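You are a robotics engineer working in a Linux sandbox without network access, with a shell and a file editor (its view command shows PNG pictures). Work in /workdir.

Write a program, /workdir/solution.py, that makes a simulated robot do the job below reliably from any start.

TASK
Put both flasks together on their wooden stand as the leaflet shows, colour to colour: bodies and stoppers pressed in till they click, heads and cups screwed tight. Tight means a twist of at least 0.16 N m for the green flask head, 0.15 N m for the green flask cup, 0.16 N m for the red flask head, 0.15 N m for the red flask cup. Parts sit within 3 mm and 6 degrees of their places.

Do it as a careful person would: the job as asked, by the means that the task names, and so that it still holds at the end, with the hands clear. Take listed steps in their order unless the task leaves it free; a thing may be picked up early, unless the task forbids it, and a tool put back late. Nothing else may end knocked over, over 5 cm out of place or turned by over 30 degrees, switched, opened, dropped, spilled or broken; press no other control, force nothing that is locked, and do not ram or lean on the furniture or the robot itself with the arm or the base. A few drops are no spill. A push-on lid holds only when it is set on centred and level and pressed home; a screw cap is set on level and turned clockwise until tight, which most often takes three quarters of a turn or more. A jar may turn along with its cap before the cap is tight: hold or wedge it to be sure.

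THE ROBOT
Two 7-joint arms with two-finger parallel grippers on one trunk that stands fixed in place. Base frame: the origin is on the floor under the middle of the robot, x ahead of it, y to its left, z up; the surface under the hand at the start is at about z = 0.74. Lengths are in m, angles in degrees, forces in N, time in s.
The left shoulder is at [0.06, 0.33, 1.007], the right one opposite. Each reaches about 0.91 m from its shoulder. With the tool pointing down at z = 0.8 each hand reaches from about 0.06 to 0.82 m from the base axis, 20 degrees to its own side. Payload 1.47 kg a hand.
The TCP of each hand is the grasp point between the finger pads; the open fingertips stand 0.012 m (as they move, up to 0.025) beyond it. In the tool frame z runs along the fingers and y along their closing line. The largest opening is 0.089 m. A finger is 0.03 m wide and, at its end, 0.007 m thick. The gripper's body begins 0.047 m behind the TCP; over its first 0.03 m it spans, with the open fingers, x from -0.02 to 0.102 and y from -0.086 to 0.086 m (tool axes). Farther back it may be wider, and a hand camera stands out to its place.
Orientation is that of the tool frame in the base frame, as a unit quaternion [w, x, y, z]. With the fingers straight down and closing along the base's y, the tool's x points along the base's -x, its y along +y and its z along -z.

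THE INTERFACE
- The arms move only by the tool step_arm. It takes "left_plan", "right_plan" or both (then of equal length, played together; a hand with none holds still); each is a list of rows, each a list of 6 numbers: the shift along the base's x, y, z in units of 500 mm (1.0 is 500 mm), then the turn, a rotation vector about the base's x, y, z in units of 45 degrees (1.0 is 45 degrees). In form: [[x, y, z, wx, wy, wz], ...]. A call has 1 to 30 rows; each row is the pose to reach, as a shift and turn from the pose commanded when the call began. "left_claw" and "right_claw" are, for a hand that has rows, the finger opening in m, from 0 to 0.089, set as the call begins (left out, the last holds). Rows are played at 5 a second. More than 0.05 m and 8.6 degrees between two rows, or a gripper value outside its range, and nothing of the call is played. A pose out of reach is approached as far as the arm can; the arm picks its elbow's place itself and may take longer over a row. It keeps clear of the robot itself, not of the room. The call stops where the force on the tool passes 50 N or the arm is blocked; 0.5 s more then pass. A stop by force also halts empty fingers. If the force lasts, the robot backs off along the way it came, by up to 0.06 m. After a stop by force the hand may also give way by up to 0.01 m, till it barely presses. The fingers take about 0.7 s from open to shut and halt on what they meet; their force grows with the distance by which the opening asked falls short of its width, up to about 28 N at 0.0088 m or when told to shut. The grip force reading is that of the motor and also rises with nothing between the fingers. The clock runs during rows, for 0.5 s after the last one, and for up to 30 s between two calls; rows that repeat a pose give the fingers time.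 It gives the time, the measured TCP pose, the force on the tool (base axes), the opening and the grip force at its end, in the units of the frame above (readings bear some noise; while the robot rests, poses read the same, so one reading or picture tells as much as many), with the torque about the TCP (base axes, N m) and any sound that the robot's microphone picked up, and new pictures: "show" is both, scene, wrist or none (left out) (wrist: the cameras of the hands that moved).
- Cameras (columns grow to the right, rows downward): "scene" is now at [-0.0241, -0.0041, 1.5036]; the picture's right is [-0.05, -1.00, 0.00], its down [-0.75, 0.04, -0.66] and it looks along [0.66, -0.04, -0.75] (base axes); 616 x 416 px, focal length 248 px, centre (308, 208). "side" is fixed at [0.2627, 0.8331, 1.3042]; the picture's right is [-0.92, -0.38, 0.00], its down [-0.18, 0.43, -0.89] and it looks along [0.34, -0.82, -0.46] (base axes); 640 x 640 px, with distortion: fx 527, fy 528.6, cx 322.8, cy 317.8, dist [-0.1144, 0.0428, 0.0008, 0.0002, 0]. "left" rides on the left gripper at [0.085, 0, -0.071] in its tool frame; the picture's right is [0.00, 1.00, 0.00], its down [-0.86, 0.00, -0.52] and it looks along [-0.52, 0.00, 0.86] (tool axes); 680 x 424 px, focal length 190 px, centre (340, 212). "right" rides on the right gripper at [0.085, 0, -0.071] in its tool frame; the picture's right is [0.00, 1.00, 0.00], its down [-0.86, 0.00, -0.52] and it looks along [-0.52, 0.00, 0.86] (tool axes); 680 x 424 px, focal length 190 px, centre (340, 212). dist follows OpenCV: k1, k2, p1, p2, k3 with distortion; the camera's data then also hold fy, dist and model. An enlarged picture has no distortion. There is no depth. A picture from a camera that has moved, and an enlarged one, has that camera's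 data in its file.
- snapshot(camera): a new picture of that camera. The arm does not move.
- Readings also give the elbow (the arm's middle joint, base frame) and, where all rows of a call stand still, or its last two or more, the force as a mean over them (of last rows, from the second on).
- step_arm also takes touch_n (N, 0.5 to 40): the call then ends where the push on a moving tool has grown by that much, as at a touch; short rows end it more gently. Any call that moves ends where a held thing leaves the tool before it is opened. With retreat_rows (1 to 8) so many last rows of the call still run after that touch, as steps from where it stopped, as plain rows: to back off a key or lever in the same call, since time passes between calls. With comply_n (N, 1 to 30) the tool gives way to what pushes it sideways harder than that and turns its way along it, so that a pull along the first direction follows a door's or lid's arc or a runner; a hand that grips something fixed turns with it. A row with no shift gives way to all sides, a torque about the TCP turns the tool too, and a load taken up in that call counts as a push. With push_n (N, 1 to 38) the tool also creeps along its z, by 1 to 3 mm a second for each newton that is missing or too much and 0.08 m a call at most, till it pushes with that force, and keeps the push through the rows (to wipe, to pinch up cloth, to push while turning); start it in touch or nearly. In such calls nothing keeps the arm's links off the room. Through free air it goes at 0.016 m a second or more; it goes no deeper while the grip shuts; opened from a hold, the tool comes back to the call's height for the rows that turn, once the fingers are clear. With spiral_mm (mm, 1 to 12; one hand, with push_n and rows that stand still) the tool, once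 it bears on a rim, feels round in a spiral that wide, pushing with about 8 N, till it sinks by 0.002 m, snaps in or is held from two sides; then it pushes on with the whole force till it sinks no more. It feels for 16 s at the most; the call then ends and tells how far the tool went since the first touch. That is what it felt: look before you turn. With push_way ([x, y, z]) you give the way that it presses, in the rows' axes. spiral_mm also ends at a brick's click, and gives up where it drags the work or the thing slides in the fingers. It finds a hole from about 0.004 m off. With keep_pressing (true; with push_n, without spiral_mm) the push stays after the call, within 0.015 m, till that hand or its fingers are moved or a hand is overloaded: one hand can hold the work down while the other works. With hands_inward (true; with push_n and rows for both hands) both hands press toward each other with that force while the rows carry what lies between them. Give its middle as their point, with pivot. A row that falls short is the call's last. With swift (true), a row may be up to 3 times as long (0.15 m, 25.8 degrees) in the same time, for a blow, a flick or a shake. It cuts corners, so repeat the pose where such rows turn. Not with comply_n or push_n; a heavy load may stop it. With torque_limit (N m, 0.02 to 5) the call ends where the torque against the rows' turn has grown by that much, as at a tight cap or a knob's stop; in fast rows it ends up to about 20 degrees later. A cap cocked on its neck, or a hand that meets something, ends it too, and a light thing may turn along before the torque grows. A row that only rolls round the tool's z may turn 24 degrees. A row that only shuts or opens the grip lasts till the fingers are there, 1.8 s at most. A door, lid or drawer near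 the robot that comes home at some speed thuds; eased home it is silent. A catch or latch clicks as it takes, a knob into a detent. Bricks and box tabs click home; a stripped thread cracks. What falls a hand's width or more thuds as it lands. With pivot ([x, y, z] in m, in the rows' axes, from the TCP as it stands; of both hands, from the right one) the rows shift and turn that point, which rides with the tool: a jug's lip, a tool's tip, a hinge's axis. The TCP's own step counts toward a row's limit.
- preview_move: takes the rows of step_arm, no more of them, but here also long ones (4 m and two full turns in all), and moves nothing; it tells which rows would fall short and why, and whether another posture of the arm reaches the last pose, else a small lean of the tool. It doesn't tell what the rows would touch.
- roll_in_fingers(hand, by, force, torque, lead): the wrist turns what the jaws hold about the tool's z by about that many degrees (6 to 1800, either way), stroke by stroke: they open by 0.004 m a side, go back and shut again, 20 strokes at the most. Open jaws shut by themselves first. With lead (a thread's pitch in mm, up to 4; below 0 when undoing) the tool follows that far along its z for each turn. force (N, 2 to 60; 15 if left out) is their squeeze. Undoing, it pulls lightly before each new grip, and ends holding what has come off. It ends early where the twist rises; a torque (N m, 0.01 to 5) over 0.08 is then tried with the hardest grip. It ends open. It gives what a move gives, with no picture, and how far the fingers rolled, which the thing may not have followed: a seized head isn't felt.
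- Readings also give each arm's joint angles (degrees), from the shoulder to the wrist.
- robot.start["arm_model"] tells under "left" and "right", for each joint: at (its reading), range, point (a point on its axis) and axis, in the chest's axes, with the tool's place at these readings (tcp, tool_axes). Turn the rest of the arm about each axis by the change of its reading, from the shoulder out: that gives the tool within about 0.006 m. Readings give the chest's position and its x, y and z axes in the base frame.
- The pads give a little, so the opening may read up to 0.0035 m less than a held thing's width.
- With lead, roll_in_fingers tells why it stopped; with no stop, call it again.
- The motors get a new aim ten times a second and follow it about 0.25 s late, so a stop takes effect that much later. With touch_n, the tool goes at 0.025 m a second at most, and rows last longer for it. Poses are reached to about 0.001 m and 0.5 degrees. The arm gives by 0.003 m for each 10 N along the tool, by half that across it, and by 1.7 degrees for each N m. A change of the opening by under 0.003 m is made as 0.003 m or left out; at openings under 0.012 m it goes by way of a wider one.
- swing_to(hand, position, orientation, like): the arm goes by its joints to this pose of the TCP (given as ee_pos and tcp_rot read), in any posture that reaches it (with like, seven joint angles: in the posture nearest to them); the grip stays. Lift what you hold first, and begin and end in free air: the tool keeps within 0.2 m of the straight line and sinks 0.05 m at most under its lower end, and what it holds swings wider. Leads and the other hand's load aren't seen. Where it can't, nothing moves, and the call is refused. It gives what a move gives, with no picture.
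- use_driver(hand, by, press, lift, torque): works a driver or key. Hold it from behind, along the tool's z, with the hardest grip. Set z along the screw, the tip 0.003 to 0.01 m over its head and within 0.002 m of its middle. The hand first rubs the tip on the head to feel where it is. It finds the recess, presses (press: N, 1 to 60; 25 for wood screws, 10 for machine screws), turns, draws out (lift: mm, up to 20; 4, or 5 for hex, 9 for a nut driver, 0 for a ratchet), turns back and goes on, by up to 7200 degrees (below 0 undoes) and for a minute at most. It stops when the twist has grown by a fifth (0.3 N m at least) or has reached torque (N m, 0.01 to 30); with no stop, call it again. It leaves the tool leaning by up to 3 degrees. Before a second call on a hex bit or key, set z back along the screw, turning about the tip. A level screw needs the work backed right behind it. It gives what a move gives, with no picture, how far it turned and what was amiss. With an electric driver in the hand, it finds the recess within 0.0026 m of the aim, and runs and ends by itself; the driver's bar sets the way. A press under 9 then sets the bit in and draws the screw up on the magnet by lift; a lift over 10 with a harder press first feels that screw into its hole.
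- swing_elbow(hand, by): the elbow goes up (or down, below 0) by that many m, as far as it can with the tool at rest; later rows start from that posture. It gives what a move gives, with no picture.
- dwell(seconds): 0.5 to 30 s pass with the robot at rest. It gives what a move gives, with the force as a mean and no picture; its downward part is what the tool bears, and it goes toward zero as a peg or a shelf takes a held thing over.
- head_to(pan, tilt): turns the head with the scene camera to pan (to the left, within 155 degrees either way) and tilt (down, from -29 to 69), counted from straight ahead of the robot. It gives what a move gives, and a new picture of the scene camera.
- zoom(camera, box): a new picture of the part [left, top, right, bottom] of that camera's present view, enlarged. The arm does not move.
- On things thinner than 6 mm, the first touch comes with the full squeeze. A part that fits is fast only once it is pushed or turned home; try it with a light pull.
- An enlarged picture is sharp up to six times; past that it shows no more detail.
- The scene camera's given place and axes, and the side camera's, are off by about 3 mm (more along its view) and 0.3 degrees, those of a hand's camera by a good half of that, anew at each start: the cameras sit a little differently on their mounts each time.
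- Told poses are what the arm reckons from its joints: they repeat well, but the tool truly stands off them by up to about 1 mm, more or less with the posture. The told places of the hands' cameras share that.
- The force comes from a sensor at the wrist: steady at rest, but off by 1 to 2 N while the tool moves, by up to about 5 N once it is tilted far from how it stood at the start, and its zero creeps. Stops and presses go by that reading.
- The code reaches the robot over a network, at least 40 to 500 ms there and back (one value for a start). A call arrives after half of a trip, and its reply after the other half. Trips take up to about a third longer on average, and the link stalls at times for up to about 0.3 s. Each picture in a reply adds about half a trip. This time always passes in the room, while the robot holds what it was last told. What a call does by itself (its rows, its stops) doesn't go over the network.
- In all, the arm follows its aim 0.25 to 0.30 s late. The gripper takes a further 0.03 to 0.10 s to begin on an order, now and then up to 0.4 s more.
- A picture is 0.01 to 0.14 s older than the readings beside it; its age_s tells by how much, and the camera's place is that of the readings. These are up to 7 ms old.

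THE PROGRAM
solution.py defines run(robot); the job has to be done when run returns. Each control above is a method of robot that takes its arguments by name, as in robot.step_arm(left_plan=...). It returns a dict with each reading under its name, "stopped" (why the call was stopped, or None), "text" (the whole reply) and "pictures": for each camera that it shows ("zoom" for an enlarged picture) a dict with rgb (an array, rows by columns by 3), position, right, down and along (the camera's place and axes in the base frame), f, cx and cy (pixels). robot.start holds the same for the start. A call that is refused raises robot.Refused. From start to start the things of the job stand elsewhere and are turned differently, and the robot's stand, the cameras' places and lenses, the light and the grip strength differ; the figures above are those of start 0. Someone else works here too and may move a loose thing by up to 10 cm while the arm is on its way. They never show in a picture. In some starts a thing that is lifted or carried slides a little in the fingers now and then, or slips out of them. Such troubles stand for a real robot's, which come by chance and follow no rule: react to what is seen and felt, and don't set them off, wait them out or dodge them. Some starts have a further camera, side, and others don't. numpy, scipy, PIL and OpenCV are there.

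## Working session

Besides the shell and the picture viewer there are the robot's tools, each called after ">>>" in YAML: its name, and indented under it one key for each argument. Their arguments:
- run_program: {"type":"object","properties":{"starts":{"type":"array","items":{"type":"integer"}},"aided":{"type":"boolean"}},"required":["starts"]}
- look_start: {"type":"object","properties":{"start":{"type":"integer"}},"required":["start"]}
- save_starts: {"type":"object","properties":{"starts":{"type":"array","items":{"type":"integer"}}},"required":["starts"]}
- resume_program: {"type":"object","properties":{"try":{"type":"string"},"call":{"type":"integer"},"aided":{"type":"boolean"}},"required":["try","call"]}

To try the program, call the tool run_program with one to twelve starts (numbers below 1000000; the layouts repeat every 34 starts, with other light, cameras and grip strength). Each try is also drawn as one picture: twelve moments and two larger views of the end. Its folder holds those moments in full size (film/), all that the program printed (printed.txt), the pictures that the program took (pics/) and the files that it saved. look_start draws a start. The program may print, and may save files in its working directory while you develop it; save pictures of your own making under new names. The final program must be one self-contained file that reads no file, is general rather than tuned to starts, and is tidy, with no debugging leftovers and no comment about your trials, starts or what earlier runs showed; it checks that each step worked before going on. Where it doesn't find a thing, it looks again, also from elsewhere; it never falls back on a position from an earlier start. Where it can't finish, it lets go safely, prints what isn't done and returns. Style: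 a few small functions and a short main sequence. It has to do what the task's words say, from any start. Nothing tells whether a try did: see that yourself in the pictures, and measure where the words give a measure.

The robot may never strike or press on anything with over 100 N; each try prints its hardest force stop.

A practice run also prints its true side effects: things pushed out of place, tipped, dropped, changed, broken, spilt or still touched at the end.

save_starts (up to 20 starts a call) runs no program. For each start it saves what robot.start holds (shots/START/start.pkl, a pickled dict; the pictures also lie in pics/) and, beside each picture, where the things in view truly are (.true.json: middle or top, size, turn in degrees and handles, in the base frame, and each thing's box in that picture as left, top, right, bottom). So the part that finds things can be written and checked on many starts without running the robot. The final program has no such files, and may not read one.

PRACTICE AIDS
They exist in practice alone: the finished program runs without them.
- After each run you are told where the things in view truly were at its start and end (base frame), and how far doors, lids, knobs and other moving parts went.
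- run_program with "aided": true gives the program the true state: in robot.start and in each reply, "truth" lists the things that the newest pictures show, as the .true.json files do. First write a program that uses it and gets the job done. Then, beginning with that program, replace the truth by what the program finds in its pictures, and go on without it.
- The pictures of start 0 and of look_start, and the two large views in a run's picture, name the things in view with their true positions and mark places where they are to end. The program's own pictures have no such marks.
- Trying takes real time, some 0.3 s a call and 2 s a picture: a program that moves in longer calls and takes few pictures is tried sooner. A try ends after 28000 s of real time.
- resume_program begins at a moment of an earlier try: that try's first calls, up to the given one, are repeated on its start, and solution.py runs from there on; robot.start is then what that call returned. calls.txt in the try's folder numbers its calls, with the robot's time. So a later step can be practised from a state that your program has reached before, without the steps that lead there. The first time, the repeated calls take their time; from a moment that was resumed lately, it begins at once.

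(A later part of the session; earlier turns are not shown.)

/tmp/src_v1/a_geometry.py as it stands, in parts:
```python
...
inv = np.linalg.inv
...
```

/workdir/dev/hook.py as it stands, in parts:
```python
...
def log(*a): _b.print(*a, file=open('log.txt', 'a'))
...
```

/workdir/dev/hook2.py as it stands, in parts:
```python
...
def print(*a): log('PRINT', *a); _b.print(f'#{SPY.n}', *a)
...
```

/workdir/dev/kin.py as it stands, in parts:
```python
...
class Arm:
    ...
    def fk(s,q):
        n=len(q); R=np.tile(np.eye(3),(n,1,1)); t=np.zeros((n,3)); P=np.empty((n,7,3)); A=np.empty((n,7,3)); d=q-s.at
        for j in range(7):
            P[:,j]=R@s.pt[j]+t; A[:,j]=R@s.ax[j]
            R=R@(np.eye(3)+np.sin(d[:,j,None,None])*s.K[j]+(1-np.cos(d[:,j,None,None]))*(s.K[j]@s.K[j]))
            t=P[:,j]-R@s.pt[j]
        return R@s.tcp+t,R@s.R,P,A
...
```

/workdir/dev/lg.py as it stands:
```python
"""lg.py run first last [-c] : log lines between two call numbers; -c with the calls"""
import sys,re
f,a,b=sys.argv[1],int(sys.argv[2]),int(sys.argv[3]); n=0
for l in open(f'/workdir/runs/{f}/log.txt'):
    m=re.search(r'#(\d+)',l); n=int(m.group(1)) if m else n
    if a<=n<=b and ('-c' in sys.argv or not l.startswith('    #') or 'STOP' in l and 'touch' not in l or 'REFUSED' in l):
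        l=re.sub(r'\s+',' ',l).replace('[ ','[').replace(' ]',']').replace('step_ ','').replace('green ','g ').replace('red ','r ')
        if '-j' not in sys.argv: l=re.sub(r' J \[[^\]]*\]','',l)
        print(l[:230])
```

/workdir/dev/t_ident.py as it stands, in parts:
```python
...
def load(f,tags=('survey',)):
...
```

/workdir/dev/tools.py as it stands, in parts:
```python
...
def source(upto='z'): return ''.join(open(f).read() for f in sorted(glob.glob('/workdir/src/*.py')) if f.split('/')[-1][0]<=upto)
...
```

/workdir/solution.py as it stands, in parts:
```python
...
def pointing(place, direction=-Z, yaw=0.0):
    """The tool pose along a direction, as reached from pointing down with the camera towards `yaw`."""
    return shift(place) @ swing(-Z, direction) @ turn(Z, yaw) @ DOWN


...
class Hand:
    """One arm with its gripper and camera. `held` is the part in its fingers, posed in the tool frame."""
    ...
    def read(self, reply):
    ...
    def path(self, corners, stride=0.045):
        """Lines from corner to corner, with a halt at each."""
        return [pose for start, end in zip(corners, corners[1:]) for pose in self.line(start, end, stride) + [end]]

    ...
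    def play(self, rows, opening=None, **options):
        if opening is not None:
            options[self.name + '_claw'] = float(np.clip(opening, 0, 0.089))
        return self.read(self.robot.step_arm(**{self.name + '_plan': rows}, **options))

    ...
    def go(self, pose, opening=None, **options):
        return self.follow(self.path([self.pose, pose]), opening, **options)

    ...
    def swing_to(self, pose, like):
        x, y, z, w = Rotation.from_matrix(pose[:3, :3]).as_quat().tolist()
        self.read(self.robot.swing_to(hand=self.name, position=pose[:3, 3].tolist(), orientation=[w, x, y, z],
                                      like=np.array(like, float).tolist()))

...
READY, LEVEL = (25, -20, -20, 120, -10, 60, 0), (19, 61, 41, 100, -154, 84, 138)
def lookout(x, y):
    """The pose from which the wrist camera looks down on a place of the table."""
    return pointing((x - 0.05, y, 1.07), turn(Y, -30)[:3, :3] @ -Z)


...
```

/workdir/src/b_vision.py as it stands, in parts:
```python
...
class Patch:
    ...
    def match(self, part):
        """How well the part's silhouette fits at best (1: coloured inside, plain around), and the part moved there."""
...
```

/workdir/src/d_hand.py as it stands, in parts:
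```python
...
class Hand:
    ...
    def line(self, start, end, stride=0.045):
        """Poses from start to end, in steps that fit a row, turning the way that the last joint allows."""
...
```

```bash
cd /workdir; python3 dev/lg.py 022_start19 232 246 -c -j | cut -c1-260; echo; python3 dev/lg.py 022_start24 218 227 -c -j | cut -c1-260; echo; python3 dev/lg.py 022_start24 280 288 -c -j | cut -c1-260; echo;  python3 dev/lg.py 022_start17 462 477 -c -j | cut -c1-260
```

```text
 #232 preview right every row is in reach 
 plan right direct=False cost 16 pitch 0 tilt 0 yaw -30 gap 9 roomy=True 3.4s 
 #233 t405 r plan=6 claw=0.0544 [669.9 -47.6 878.6] F [0.1 0.5 -0.7] Tz 0.00 w 54.2 J [1 55 45 62 -36 76 71] 
 #234 t409 r plan=3 touch_n=5 [671. -47.2 808.8] F [0.5 0.4 -0.7] Tz 0.00 w 54.2 J [1 58 42 67 -38 68 72] 
 #235 t411 r plan=1 claw=0.0 [671. -47.2 809.] F [0.6 0.4 -0.6] Tz 0.01 w 36.7 J [1 58 42 67 -38 68 72] 
 put_down right (after #235, t411) 
 #236 preview right every row is in reach 
 #237 t416 r plan=20 [403. 0.6 825.1] F [0.4 0.1 -0.7] Tz 0.01 w 36.7 J [-21 33 68 124 -40 51 32] 
 #238 locate g strainer 1.32 moved [-0.3 1.1 1.] [403. 1. 788.2] t1.4 ERR [-0. 1. 1.2] t1 
 #239 preview right every row is in reach 
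 #240 t418 r plan=3 [455.2 -1.3 823.7] F [0.3 0.4 -1.] Tz 0.00 w 36.7 J [-18 38 63 115 -41 53 27] 
 #241 t420 r plan=2 touch_n=3 [454.7 -0.9 799.7] F [0.6 0. -0.1] Tz 0.00 w 37.1 J [-16 40 60 116 -43 50 28] STOP stopped in row 2 (right hand): the force on the tool changed 
 #242 t421 r plan=1 claw=0.0551 [454.6 -0.9 799.7] F [0.4 0.2 -0.7] Tz 0.00 w 54.9 J [-16 40 60 116 -43 50 28] 
 #243 t424 r plan=13 [403.8 -136.9 914.4] F [0.5 0.1 -0.6] Tz 0.01 w 54.9 J [-82 27 115 137 -28 58 26] STOP stopped in row 8 (right hand): the arm was blocked (forearm 
PRINT g strainer: the right hand did not get through 
 #244 t426 r plan=7 [390.9 -143.1 923.9] F [0.5 0. -1.] Tz 0.00 w 54.9 J [-90 27 124 139 -28 60 27] STOP stopped in row 2 (right hand): the arm was blocked (forearm 
PRINT g strainer: the right hand did not get through 
 #245 t428 r plan=7 [388.8 -149.5 927.9] F [0.7 0.3 -0.8] Tz -0.01 w 54.9 J [-94 26 128 139 -26 60 26] STOP stopped in row 2 (right hand): the arm was blocked (forearm 
PRINT g strainer: the right hand did not get through 
 #246 t430 r plan=7 [384.8 -156.8 932.7] F [-0.5 -0.2 -1.3] Tz 0.01 w 54.9 J [-101 26 135 140 -24 60 24] STOP stopped in row 2 (right hand): the arm was blocked (forearm 
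PRINT g strainer: the right hand did not get through 

 #218 t369 l plan=1 claw=0.0717 [604.3 100.6 905.9] F [-0.2 0.7 0.5] Tz 0.00 w 71.7 J [1 28 27 92 -13 63 -28] 
 check left r ring (after #218, t369) 
 #219 t372 l plan=10 claw=0.07 [604. 99.9 938.4] F [-0.4 0.5 0.4] Tz 0.00 w 71.7 J [-2 28 32 89 -15 68 -56] 
 #220 locate r ring 0.76 moved [0.4 -0.2 0.4] [604.3 100. 886.4] t0.0 y-89 ERR [-0.5 -0.5 -0.6] t0 y-88.0 
 #221 t376 l plan=14 [329.9 420.7 1030.1] F [-0.3 0.3 0.5] Tz -0.01 w 71.7 J [-30 -39 9 140 6 79 -24] 
 mount g strainer (after #221, t376) 
 pick g strainer (after #221, t376) 
 #222 preview right every row is in reach 
 plan right direct=False cost 22 pitch 90 tilt 4 yaw 92 gap 9 roomy=True 1.5s 
 #223 t382 r plan=15 claw=0.0544 [561.9 -302.4 895.4] F [-0.1 -0.3 0.1] Tz 0.01 w 54.4 J [-36 14 42 116 -16 55 -50] STOP stopped in row 12 (right hand): the arm was blocked; the com 
PRINT g strainer: the right hand did not get through 
 #224 t385 r plan=11 [329.9 -298.6 1030.2] F [0.3 0.2 0.1] Tz 0.01 w 54.4 J [-36 -50 29 140 22 86 -18] 
 mount g strainer (after #224, t385) 
 pick g strainer (after #224, t385) 
 #225 preview right every row is in reach 
 plan right direct=False cost 22 pitch 90 tilt 4 yaw 92 gap 9 roomy=True 1.5s 
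 #226 t390 r plan=15 claw=0.0544 [577.2 -301.6 887.4] F [0.2 -0.1 -0.2] Tz 0.00 w 54.4 J [-34 19 42 112 -19 56 -52] STOP stopped in row 13 (right hand): the arm was blocked; the com 
PRINT g strainer: the right hand did not get through 
 #227 t393 r plan=12 [328.6 -300. 1028.6] F [-0.1 -0.2 -0.5] Tz 0.00 w 54.4 J [-35 -50 28 141 22 85 -18] 
 mount g strainer (after #227, t393) 
 pick g strainer (after #227, t393) 

 #280 locate r head 1.04 moved [-1.6 -0.3 0.6] [602.4 99.8 911.9] t0.2 ERR [0.4 -0.2 -0.1] t0 
 #281 t549 l plan=11 [329.7 420.1 1029.8] F [-0.4 0.5 0.5] Tz -0.01 w 70.7 J [-18 -39 0 140 0 79 -18] 
 #282 t550 r plan=1 claw=0.089 [599.3 99.3 835.3] F [0.6 0.4 -0.3] Tz 0.02 w 88.4 J [53 45 -3 107 -135 68 162] 
 #283 t552 r plan=3 [519. 85.1 835.2] F [0.6 0.2 -0.3] Tz 0.06 w 88.7 J [58 39 0 121 -130 77 164] 
 #284 t554 r plan=7 [500.1 -50.1 1019.6] F [0.5 0.2 -0.4] Tz 0.04 w 88.7 J [50 -8 -5 149 -138 59 154] 
 #285 t557 swing r [493.8 -238.7 1090.3] F [0. -0.7 0.2] Tz 0.12 w 88.7 J [39 -25 -3 142 -78 64 112] STOP stopped (right hand): the arm was blocked; the commanded pos 
 #286 t558 r plan=13 [472.8 -245.6 1081.5] F [0.1 -0.4 0.] Tz 0.06 w 88.7 J [41 -30 -5 144 -70 63 100] STOP stopped in row 4 (right hand): the arm was blocked (forearm 
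PRINT r stopper: the right hand did not get through 
 #287 t561 r plan=11 [465.8 -242.1 1073.9] F [0.1 -0.7 -0.2] Tz 0.10 w 88.7 J [34 -31 0 144 -64 60 94] STOP stopped in row 3 (right hand): the arm was blocked (forearm 
PRINT r stopper: the right hand did not get through 
 #288 t564 r plan=11 [447.9 -244.1 1063.4] F [0.2 -0.8 0.] Tz 0.09 w 88.4 J [32 -33 1 145 -55 59 82] STOP stopped in row 3 (right hand): the arm was blocked (forearm 
PRINT r stopper: the right hand did not get through 

 #462 preview right every row is in reach 
 #463 t890 r plan=17 [403.2 -0.2 796.3] F [-0.4 -0.4 0.5] Tz 0.00 w 47.6 J [-12 30 57 125 -38 44 30] 
 #464 locate g cup 0.89 moved [-0.5 -0.8 -1.] [403.1 -0.8 778.4] t0.8 ERR [0.1 -0.8 -0.6] t0 
 #465 preview right every row is in reach 
 #466 t892 r plan=2 [404.5 -0.1 798.6] F [-0.4 0. 0.1] Tz 0.00 w 47.6 J [-12 30 58 125 -38 43 30] 
 #467 t894 r plan=2 touch_n=3 [405.3 0.3 771.8] F [-0.4 -0.4 1.3] Tz 0.00 w 47.6 J [-9 33 53 125 -41 41 33] STOP stopped in row 2 (right hand): the force on the tool changed 
 #468 t895 r plan=1 claw=0.0656 [405.2 0.2 771.7] F [-0.3 -0.1 0.5] Tz 0.00 w 65.6 J [-9 33 53 125 -41 41 33] 
 #469 t898 r plan=14 [367.3 -195.4 919.1] F [-0.3 -0.1 0.5] Tz 0.00 w 65.6 J [-102 37 130 147 -32 63 29] STOP stopped in row 9 (right hand): the arm was blocked (forearm 
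PRINT g cup: the right hand did not get through 
 #470 t900 r plan=7 [365.5 -206. 925.2] F [-0.4 -0.1 0.5] Tz 0.00 w 65.6 J [-107 38 134 147 -31 63 28] STOP stopped in row 2 (right hand): the arm was blocked (forearm 
PRINT g cup: the right hand did not get through 
 #471 t902 r plan=6 [363.3 -217.4 932.7] F [-0.3 -0.2 0.5] Tz 0.00 w 65.6 J [-112 38 137 148 -29 64 26] STOP stopped in row 2 (right hand): the arm was blocked (forearm 
PRINT g cup: the right hand did not get through 
 #472 t905 r plan=6 [360. -233.8 943.] F [-0.3 -0.3 0.2] Tz -0.01 w 65.6 J [-117 39 141 148 -28 66 24] STOP stopped in row 3 (right hand): the arm was blocked; the comm 
PRINT g cup: the right hand did not get through 
 #473 t906 r plan=6 [354.5 -262.6 958.3] F [-0.2 -0.3 0.9] Tz 0.00 w 65.6 J [-121 45 142 148 -29 71 25] STOP stopped in row 3 (right hand): the arm was blocked; the comm 
PRINT g cup: the right hand did not get through 
 #474 t908 r plan=5 [351.4 -269.5 960.3] F [-0.3 -0.3 0.4] Tz 0.01 w 65.6 J [-125 44 145 148 -27 71 23] STOP stopped in row 2 (right hand): the arm was blocked (forearm 
PRINT r cup: the right hand did not get through 
 #475 t910 r plan=5 [330. -398.6 1029.9] F [-0.4 -0.2 0.4] Tz 0.00 w 65.6 J [-138 55 143 139 -29 90 19] 
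 mount r cup (after #475, t910) 
 pick r cup (after #475, t910) 
 #476 preview left every row is in reach 
 plan left direct=True cost 4 pitch 0 tilt 1 yaw -0 gap 9 roomy=True 0.3s 
 #477 t913 l plan=10 claw=0.072 [639.1 278.2 851.3] F [-0.5 0.3 -0.1] Tz 0.02 w 70.4 J [-35 39 50 97 -35 60 27] 
```

View /workdir/runs/022_start19/film.png

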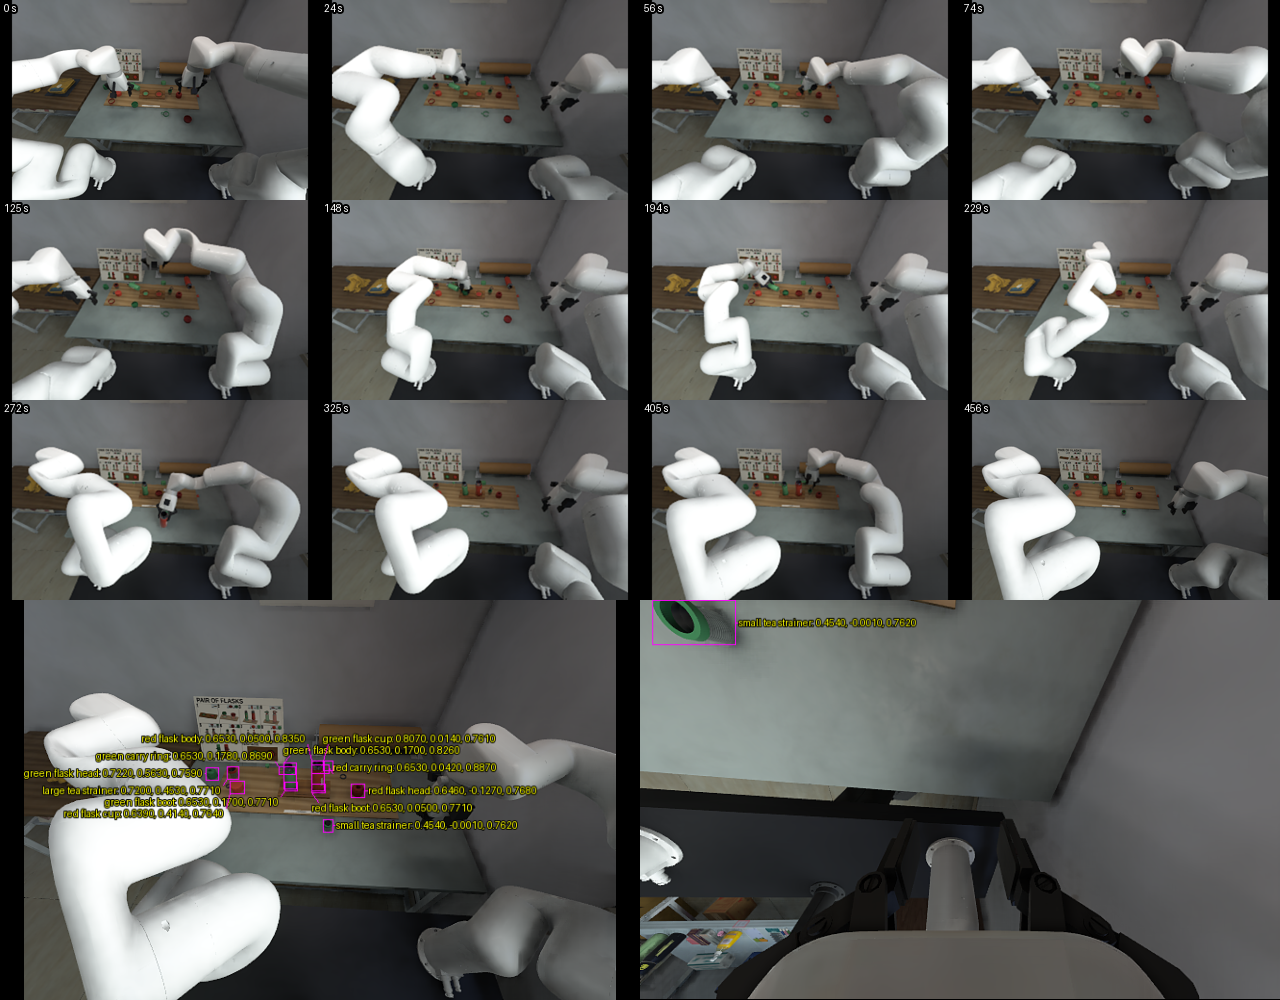

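```bash
cd /workdir; cat dev/kin.py; python3 - <<'E'
import pickle,re,numpy as np
st=pickle.load(open('/workdir/shots/24/start.pkl','rb')); print(st['arm_model']['right'])
for run in ('19','24','3'):
  for h in 'lr':
    out=[]
    for l in open(f'/workdir/runs/022_start{run}/log.txt'):
        m=re.match(r'\s+#(\d+) t\d+ (\w+) (\w) .*?\[\s*([-\d.]+)\s+([-\d.]+)\s+([-\d.]+)\s*\] F.*J \[([^\]]*)\]',l)
        if m and m[3]==h and abs(float(m[4])-330)<3 and abs(float(m[6])-1030)<3: J=list(map(int,m[7].split())); out.append(f"{'S' if m[2]=='swing' else ''}{J[0]}/{J[1]}/{J[2]}")
    print(run,h,*out)
E
```

```text
import numpy as np
from scipy.spatial.transform import Rotation as Rot
def skew(a): return np.array([[0,-a[2],a[1]],[a[2],0,-a[0]],[-a[1],a[0],0]])
class Arm:
    def __init__(s,start,h):
        m=start['arm_model'][h]; C=np.array(start['chest axes']).T; o=np.array(start['chest position'])
        s.at=np.radians(m['at']); s.lim=np.radians(m['range'])
        s.pt=np.array(m['point'])@C.T+o; s.ax=np.array(m['axis'])@C.T; s.ax/=np.linalg.norm(s.ax,axis=1)[:,None]
        s.tcp=C@m['tcp']+o; s.R=Rot.from_matrix(C@np.array(m['tool_axes']).T).as_matrix()
        s.K=np.array([skew(a) for a in s.ax])
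    def fk(s,q):
        n=len(q); R=np.tile(np.eye(3),(n,1,1)); t=np.zeros((n,3)); P=np.empty((n,7,3)); A=np.empty((n,7,3)); d=q-s.at
        for j in range(7):
            P[:,j]=R@s.pt[j]+t; A[:,j]=R@s.ax[j]
            R=R@(np.eye(3)+np.sin(d[:,j,None,None])*s.K[j]+(1-np.cos(d[:,j,None,None]))*(s.K[j]@s.K[j]))
            t=P[:,j]-R@s.pt[j]
        return R@s.tcp+t,R@s.R,P,A
    def ik(s,p,R,q,pull=0.0,it=60):
        q=q.copy()
        for i in range(it):
            x,Q,P,A=s.fk(q); e=np.c_[p-x,0.2*Rot.from_matrix(R@Q.transpose(0,2,1)).as_rotvec()]
            J=np.concatenate([np.cross(A,x[:,None]-P),0.2*A],2)
            Ji=J@np.linalg.inv(J.transpose(0,2,1)@J+2e-4*np.eye(6))
            z=-q*np.array([0,0,1,0,0,0,0])*(pull if i<it-12 else 0)
            d=(Ji@(e-(z[:,None]@J)[:,0])[...,None])[...,0]+z
            d*=np.minimum(1,0.3/np.abs(d).max(1))[:,None]; q=np.clip(q+d,s.lim[:,0]+0.05,s.lim[:,1]-0.05)
        return q,np.linalg.norm(e,axis=1)
{'at': [55.31, -11.54, -26.1, 115.59, -5.23, 74.88, -148.96], 'range': [[-175.0, 175.0], [-116.0, 118.0], [-175.0, 175.0], [-3.0, 181.0], [-175.0, 175.0], [-95.0, 178.0], [-175.0, 175.0]], 'point': [[0.06, -0.33, 0.0], [0.06, -0.33, 0.0], [0.0266, -0.3782, 0.2871], [0.0719, -0.3533, 0.2965], [0.3761, -0.1785, 0.2816], [0.3761, -0.1785, 0.2816], [0.4412, -0.1394, 0.1845]], 'axis': [[0.0, 0.0, 1.0], [-0.8222, 0.5691, 0.0], [-0.1138, -0.1645, 0.9798], [-0.493, 0.8655, 0.088], [0.8271, 0.4977, -0.2612], [-0.5156, 0.8568, 0.0001], [-0.0003, -0.0001, -1.0]], 'slides': [False, False, False, False, False, False, False], 'tcp': [0.4412, -0.1394, 0.0347], 'tool_axes': [[-1.0, 0.0, 0.0003], [0.0, 1.0, -0.0001], [-0.0003, -0.0001, -1.0]]}
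19 l 16/-44/-25 12/-43/-22 3/-40/-16 0/-40/-14 -20/-38/2 -76/-54/38 -84/-60/41 -82/-58/40 -79/-56/39 -73/-53/37
19 r 10/-43/-11 -19/-43/10 -23/-43/13 -35/-46/21 -37/-46/22
24 l 14/-43/-24 12/-43/-22 16/-43/-25 -3/-40/-11 -14/-39/-3 -30/-39/9 -26/-39/6 -30/-39/9 -31/-39/9 -40/-40/16 -18/-39/0
24 r 14/-42/-5 -16/-44/16 -15/-44/15 1/-42/4 -40/-51/32 -36/-50/29 -35/-50/28 -36/-50/29 -38/-51/30 -38/-51/30 -38/-50/30
3 l 11/-42/-21 7/-41/-19 -20/-39/1 -25/-39/5 -23/-39/4 -14/-39/-4 -14/-39/-4 S5/-41/-17 5/-41/-17 S5/-41/-17 4/-41/-17 4/-41/-17 S5/-41/-17 8/-42/-19 8/-42/-19 S5/-41/-17
3 r 5/-41/-18 -22/-39/3 -25/-39/5 -30/-39/9 -45/-42/19 -64/-48/32 -54/-44/25 -71/-52/36 -45/-42/19 -57/-45/27 -136/57/140 -144/52/143 -145/52/144 -56/-45/27 -137/57/140 -147/51/145 -59/-46/29 -58/-45/28 -69/-50/34 -135/58/140 -128/63/137 -15/-39/-2 -28/-39/7 -12/-39/-5 -18/-39/0 -20/-39/1
```

View /workdir/runs/022_start24/film.png

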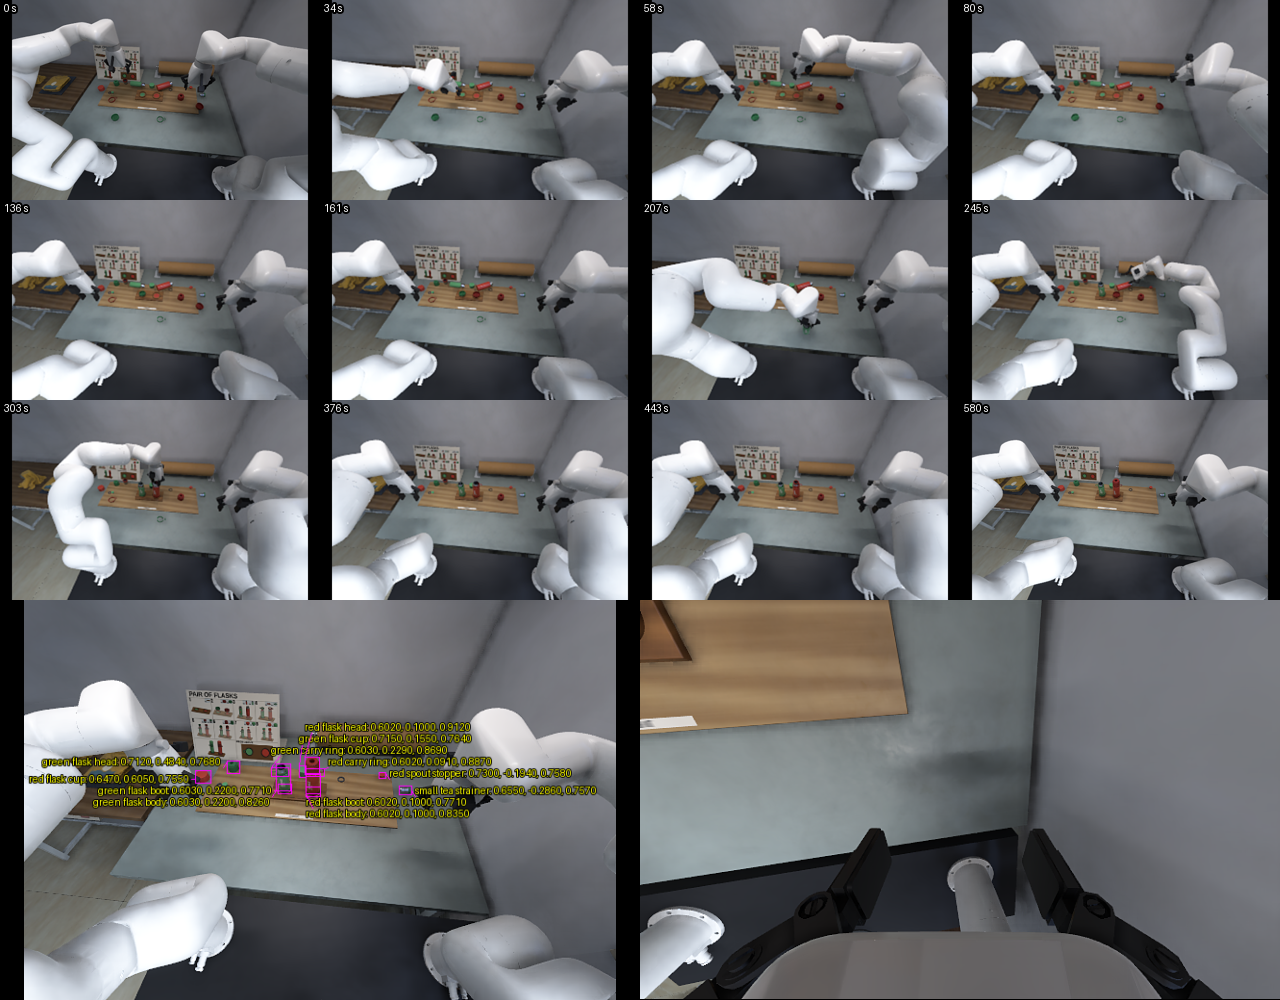

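```bash
cd /workdir; cat > /tmp/t1.py <<'E'
def run(robot):
    np.set_printoptions(precision=3, suppress=True, linewidth=200)
    L, R = Hand(robot, 'left'), Hand(robot, 'right')
    def show(tag, r=None):
        if r: R.read(r)
        print(tag, R.place, R.joints.round(), r and (r['t'], r['right_elbow'], r['stopped']))
    L.swing_to(pointing((0.33, 0.42, 1.03)), READY)
    R.swing_to(lookout(0.55, -0.15), READY); show('lookout')
    for pan, tilt in ((-60, 10), (-90, 10), (-90, 45), (-130, 20), (-35, 10)):
        robot.head_to(pan=pan, tilt=tilt)
    R.go(pointing((0.45, -0.05, 1.03)))
    show('front')
    for pan, tilt in ((-75, 5), (-60, 45)):
        robot.head_to(pan=pan, tilt=tilt)
    for by in (0.2, -0.03, 0.2):
        r = robot.swing_elbow(hand='right', by=by); show(f'elbow {by}', r)
    print(r['text'][:600])
    R.go(pointing((0.6, 0.05, 0.95))); show('far')
    for by in (0.2, -0.02, 0.2):
        r = robot.swing_elbow(hand='right', by=by); show(f'elbow {by}', r)
    R.go(pointing((0.33, -0.3, 1.03))); show('home')
    for like in ((5, -40, 0, 140, 0, 80, 0), (30, -40, -20, 140, 0, 80, 0), (5, -40, 0, 140, 0, 80, 0)):
        R.swing_to(R.pose, like); show(f'like {like}', R.play([[0] * 6]))
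    robot.snapshot(camera='scene')
E
python3 - <<'E'
import sys; sys.path.insert(0,'/workdir/dev')
from tools import source
open('/workdir/solution.py','w').write(source()+open('/tmp/t1.py').read())
E
```

```text
(no output)
```

>>> run_program:
  starts: [24]
  aided: true

```text
start 24: the program ran to its end; ended at 44 s after 25 calls; force stops 0; side effects: none; picture: runs/023_start24/film.png
truly, at the start (base frame, m): green flask boot middle [0.37, 0.38, 0.75], turned -106.0 degrees; green carry ring middle [0.393, 0.041, 0.744], turned -82.0 degrees; small tea strainer middle [0.655, -0.286, 0.757], turned 176.0 degrees; red flask boot middle [0.529, -0.25, 0.757], turned -62.0 degrees; red carry ring middle [0.532, 0.457, 0.753], turned -51.0 degrees; large tea strainer middle [0.732, 0.402, 0.771], turned 105.0 degrees; green flask body middle [0.712, 0.285, 0.773], turned -119.0 degrees; green flask head middle [0.712, 0.484, 0.768], turned 136.0 degrees; green spout stopper middle [0.602, 0.482, 0.758], turned -22.0 degrees; green flask cup middle [0.715, 0.155, 0.764], turned -178.0 degrees; red flask body middle [0.713, 0.041, 0.776], turned -83.0 degrees; red flask head middle [0.603, -0.103, 0.768], turned -90.0 degrees; red spout stopper middle [0.73, -0.194, 0.758], turned 64.0 degrees; red flask cup middle [0.647, 0.605, 0.755], turned -24.0 degrees; flask stand middle [0.603, 0.16, 0.758], turned -90.0 degrees; flask kit board middle [0.603, 0.16, 0.747], turned -90.0 degrees
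truly, at the end (base frame, m): green flask boot middle [0.37, 0.38, 0.75], turned -106.0 degrees; green carry ring middle [0.393, 0.041, 0.744], turned -82.0 degrees; small tea strainer middle [0.655, -0.286, 0.757], turned 176.0 degrees; red flask boot middle [0.529, -0.25, 0.757], turned -62.0 degrees; red carry ring middle [0.532, 0.457, 0.753], turned -51.0 degrees; large tea strainer middle [0.732, 0.402, 0.771], turned 105.0 degrees; green flask body middle [0.712, 0.285, 0.773], turned -119.0 degrees; green flask head middle [0.712, 0.484, 0.768], turned 136.0 degrees; green spout stopper middle [0.602, 0.482, 0.758], turned -22.0 degrees; green flask cup middle [0.715, 0.155, 0.764], turned -178.0 degrees; red flask body middle [0.713, 0.041, 0.776], turned -83.0 degrees; red flask head middle [0.603, -0.103, 0.768], turned -90.0 degrees; red spout stopper middle [0.73, -0.194, 0.758], turned 64.0 degrees; red flask cup middle [0.647, 0.605, 0.755], turned -24.0 degrees
lookout [ 0.5  -0.15  1.07] [ 14. -21.  12. 131. -12.  43.  33.] None
front [ 0.45 -0.05  1.03] [ 19.   0.  17. 106.   0.  74.  36.] None
elbow 0.2 [ 0.45  -0.051  1.03 ] [ 19.   0.  17. 106.   0.  74.  36.] (24.2, [0.1039, -0.299, 1.3001], None)
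elbow -0.03 [ 0.45  -0.051  1.03 ] [-46.  28.  97. 105. -28.  80.  57.] (26.5, [0.1881, -0.3879, 1.2699], None)
elbow 0.2 [ 0.45  -0.051  1.03 ] [-50.   9.  91. 106.  -9.  74.  43.] (27.8, [0.1299, -0.3322, 1.2959], None)
t: 27.8
left_ee_pos: [0.3299, 0.42, 1.0298]
left_tcp_rot: [0.0, 1.0, 0.0, 0.0]
left_ft_force: [0.0, 0.6, -0.2]
left_ft_torque: [-0.08, 0.01, 0.0]
left_gripper_width: 0.0887
left_finger_force: 0.0
left_joint angles: [5.0, -41.0, -17.2, 139.9, -11.4, 80.0, -6.1]
left_elbow: [-0.0932, 0.3589, 1.2609]
right_ee_pos: [0.4496, -0.0508, 1.0301]
right_tcp_rot: [0.0, 1.0, -0.001, -0.003]
right_ft_force: [0.0, 0.2, -0.1]
right_ft_torque: [-0.04, 0.0, 0.0]
right_gripper_width: 0.0887
right_finger_force: 0.0
right_joint angles: [-50.2, 9.2, 90.6, 106.0, -9.4, 74.5, 43.1]
right_elbow: [0.1299, -0.3322, 1.29
far [0.6  0.05 0.95] [  9.  51.  52.  59. -38.  85.  52.] None
elbow 0.2 [0.6   0.05  0.951] [ 27.  42.  15.  61. -10.  78.  40.] (31.5, [0.2629, -0.213, 1.191], None)
elbow -0.02 [0.6  0.05 0.95] [ 13.  47.  41.  60. -29.  82.  48.] (33.0, [0.2881, -0.2412, 1.1759], None)
elbow 0.2 [0.6  0.05 0.95] [28. 42. 14. 61. -9. 78. 40.] (34.4, [0.2618, -0.2111, 1.191], None)
home [ 0.33 -0.3   1.03] [ 10. -42.  -2. 142.  -2.  80.   8.] None
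like (5, -40, 0, 140, 0, 80, 0) [ 0.33 -0.3   1.03] [  5. -42.   1. 142.   1.  80.   6.] (39.3, [-0.0951, -0.343, 1.261], None)
like (30, -40, -20, 140, 0, 80, 0) [ 0.33 -0.3   1.03] [ 17. -42.  -8. 142.  -6.  80.  12.] (41.4, [-0.089, -0.384, 1.2589], None)
like (5, -40, 0, 140, 0, 80, 0) [ 0.33 -0.3   1.03] [  4. -42.   2. 142.   1.  80.   5.] (43.5, [-0.096, -0.34, 1.26], None)
```

```bash
cd /workdir; ls runs/023_start24/pics | grep png; python3 - <<'E'
import cv2,glob,numpy as np
f=sorted(glob.glob('/workdir/runs/023_start24/pics/*scene.png'))[1:]
ims=[cv2.imread(x) for x in f]
for im,x in zip(ims,f): cv2.putText(im,x[-13:-10],(5,20),0,.7,(0,255,255),2)
ims+=[0*ims[0]]*(-len(ims)%3)
cv2.imwrite('/tmp/o.png',np.vstack([np.hstack(ims[i:i+3]) for i in range(0,len(ims),3)]))
E
```

```text
000_left.png
000_right.png
000_scene.png
000_side.png
004_scene.png
005_scene.png
006_scene.png
007_scene.png
008_scene.png
010_scene.png
011_scene.png
029_scene.png
```

View /tmp/o.png

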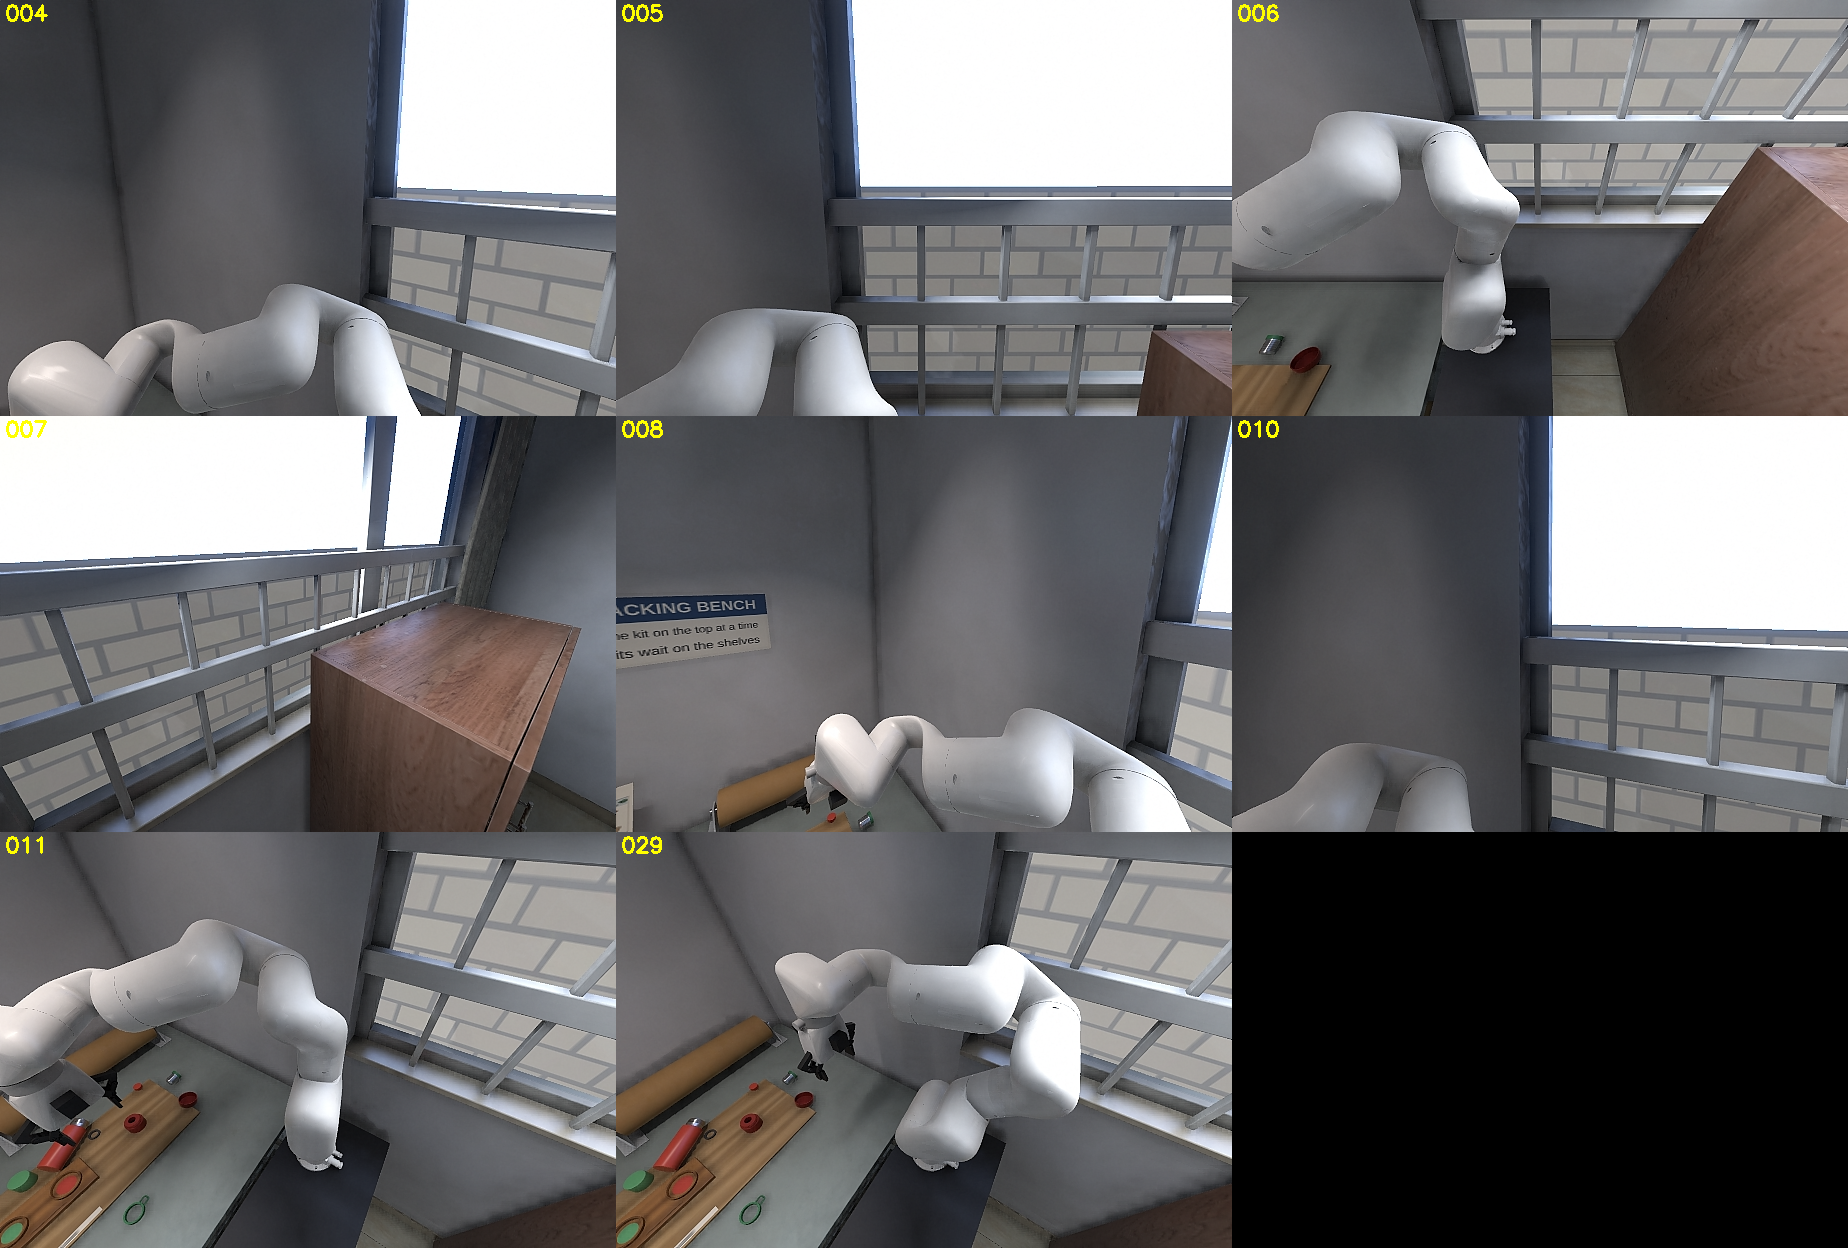

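```bash
cd /workdir; cat > /tmp/d2.py <<'E'
import sys,re; sys.path.insert(0,'/workdir/dev')
from t_mock import *
from kin import Arm,Rot
st=pickle.load(open('/workdir/shots/24/start.pkl','rb')); arms={h:Arm(st,n) for h,n in (('l','left'),('r','right'))}; hands={'l':Hand(R(st),'left'),'r':Hand(R(st),'right')}
def pose_of(a,q):
    x,Q,P,A=a.fk(np.radians(q)[None]); T=np.eye(4); T[:3,:3]=Q[0]; T[:3,3]=x[0]; return T
a=arms['r']
for J,wall in (([-36,14,42,116,-16,55,-50],-.48),([-34,19,42,112,-19,56,-52],-.48),([39,-25,-3,142,-78,64,112],-.48),([41,-30,-5,144,-70,63,100],-.48),([-82,27,115,137,-28,58,26],-.53),([-101,26,135,140,-24,60,24],-.53),([-102,37,130,147,-32,63,29],-.58),([-121,45,142,148,-29,71,25],-.58),([17,-42,-8,142,-6,80,12],-.48)):
    x,Q,P,A=a.fk(np.radians(J)[None]); print(J,'elbow',(P[0,3]*1e3).round(),'axis',np.round(A[0,3],2).tolist(),'gap',round((P[0,3,1]-wall)*1e3),'wrist',(P[0,5]*1e3).round())
moves=[]
for f in glob.glob('/workdir/runs/022_*/log.txt'):
    last={}
    for l in open(f):
        m=re.match(r'\s+#(\d+) t\d+ (\w+) (\w) .* J \[([^\]]*)\]',l)
        if m:
            J=np.array(m[4].split(),float); n=int(m[1])
            if m[2]=='step_' and n in(9,11,13,15,17,20,22,24,26,28) and m[3] in last: moves.append((m[3],last[m[3]],J))
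            last[m[3]]=J
def sim(a,q,poses,W=np.ones(7),pull=0,rest=None):
    q=np.radians(q)[None]
    for T in poses:
        for _ in range(3):
            x,Q,P,A=a.fk(q); e=np.r_[T[:3,3]-x[0],0.2*Rot.from_matrix(T[:3,:3]@Q[0].T).as_rotvec()]
            J=np.concatenate([np.cross(A[0],x-P[0]),0.2*A[0]],1).T; Ji=(J*W).T@np.linalg.inv((J*W)@J.T+1e-5*np.eye(6))
            z=pull*(rest-q[0]) if pull else np.zeros(7)
            q=q+Ji@(e-J@z)+z
    return np.degrees(q[0])
err=[]
for h,J0,J1 in moves:
    a=arms[h]; P=hands[h].line(pose_of(a,J0),pose_of(a,J1),0.02); q=sim(a,J0,P); err.append(q-J1)
    if len(err)<14: print(h,J0.astype(int),J1.astype(int),(q-J1).round().astype(int))
print(np.std(err,0),np.mean(err,0))
E
python3 /tmp/d2.py
```

```text
[-36, 14, 42, 116, -16, 55, -50] elbow [ 169. -366. 1282.] axis [-0.09, 0.98, 0.16] gap 114 wrist [ 487. -314. 1142.]
[-34, 19, 42, 112, -19, 56, -52] elbow [ 189. -375. 1271.] axis [-0.11, 0.97, 0.22] gap 105 wrist [ 506. -309. 1134.]
[39, -25, -3, 142, -78, 64, 112] elbow [   2. -380. 1295.] axis [-0.59, 0.81, 0.02] gap 100 wrist [ 276. -177. 1208.]
[41, -30, -5, 144, -70, 63, 100] elbow [ -13. -400. 1287.] axis [-0.6, 0.8, 0.04] gap 80 wrist [ 261. -192. 1218.]
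[-82, 27, 115, 137, -28, 58, 26] elbow [ 123. -436. 1278.] axis [-0.53, 0.74, 0.41] gap 94 wrist [ 356. -202. 1158.]
[-101, 26, 135, 140, -24, 60, 24] elbow [  78. -430. 1287.] axis [-0.57, 0.76, 0.31] gap 100 wrist [ 324. -202. 1182.]
[-102, 37, 130, 147, -32, 63, 29] elbow [  68. -485. 1261.] axis [-0.5, 0.73, 0.46] gap 95 wrist [ 314. -254. 1163.]
[-121, 45, 142, 148, -29, 71, 25] elbow [  -4. -499. 1244.] axis [-0.45, 0.78, 0.44] gap 81 wrist [ 288. -308. 1205.]
[17, -42, -8, 142, -6, 80, 12] elbow [ -88. -383. 1260.] axis [-0.19, 0.98, 0.09] gap 97 wrist [ 256. -317. 1275.]
l [  23    5   -2  121    0   39 -110] [  23    5   -2  122    0   39 -110] [0 0 0 0 0 0 0]
l [  23    5   -2  122    0   39 -110] [ 27   5  -6 122   1  38  -1] [ 1  0 -1  0  0  0  0]
l [ 27   5  -6 122   1  38  -1] [ 31   5 -10 122   1  39 109] [ 2  0 -2  0  0  0  0]
l [ 31   5 -10 122   1  39 109] [ 31  -9 -10 139  -2  35   2] [ 2  0 -2  0  0  0  0]
l [ 31  -9 -10 139  -2  35   2] [ 31  -5 -10 117  -1  54   1] [0 0 0 0 0 0 0]
r [  6 -42 -15 141 -10  81  -3] [ 15  16  18 108  -7  42 115] [ 1  0 -1  0  0  0  0]
r [ 15  16  18 108  -7  42 115] [  2  17  31 109 -13  42   9] [-2  0  2  0 -1  0  1]
r [  2  17  31 109 -13  42   9] [-12  21  48 108 -22  44 -95] [-1  1  2  0 -1  0  1]
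r [-12  21  48 108 -22  44 -95] [ -6   2  38 128  -2  36   1] [-1  0  1  0  0  0  0]
r [ -6   2  38 128  -2  36   1] [ -4   6  37 105  -5  55   4] [-1  0  1  0  0  0  0]
l [ 16  23  18  97 -11  45 -97] [  15   26   19   94  -12   47 -103] [0 0 0 0 0 0 0]
l [  15   26   19   94  -12   47 -103] [30 24  2 95 -1 46  0] [ 1  0 -1  0  0  0  0]
l [30 24  2 95 -1 46  0] [ 47  26 -18  94  11  47 104] [-1  0  2  0 -1  0  1]
[1.1 0.1 1.2 0.  0.4 0.1 0.3] [-0.2  0.   0.2 -0.  -0.1  0.   0.1]
```

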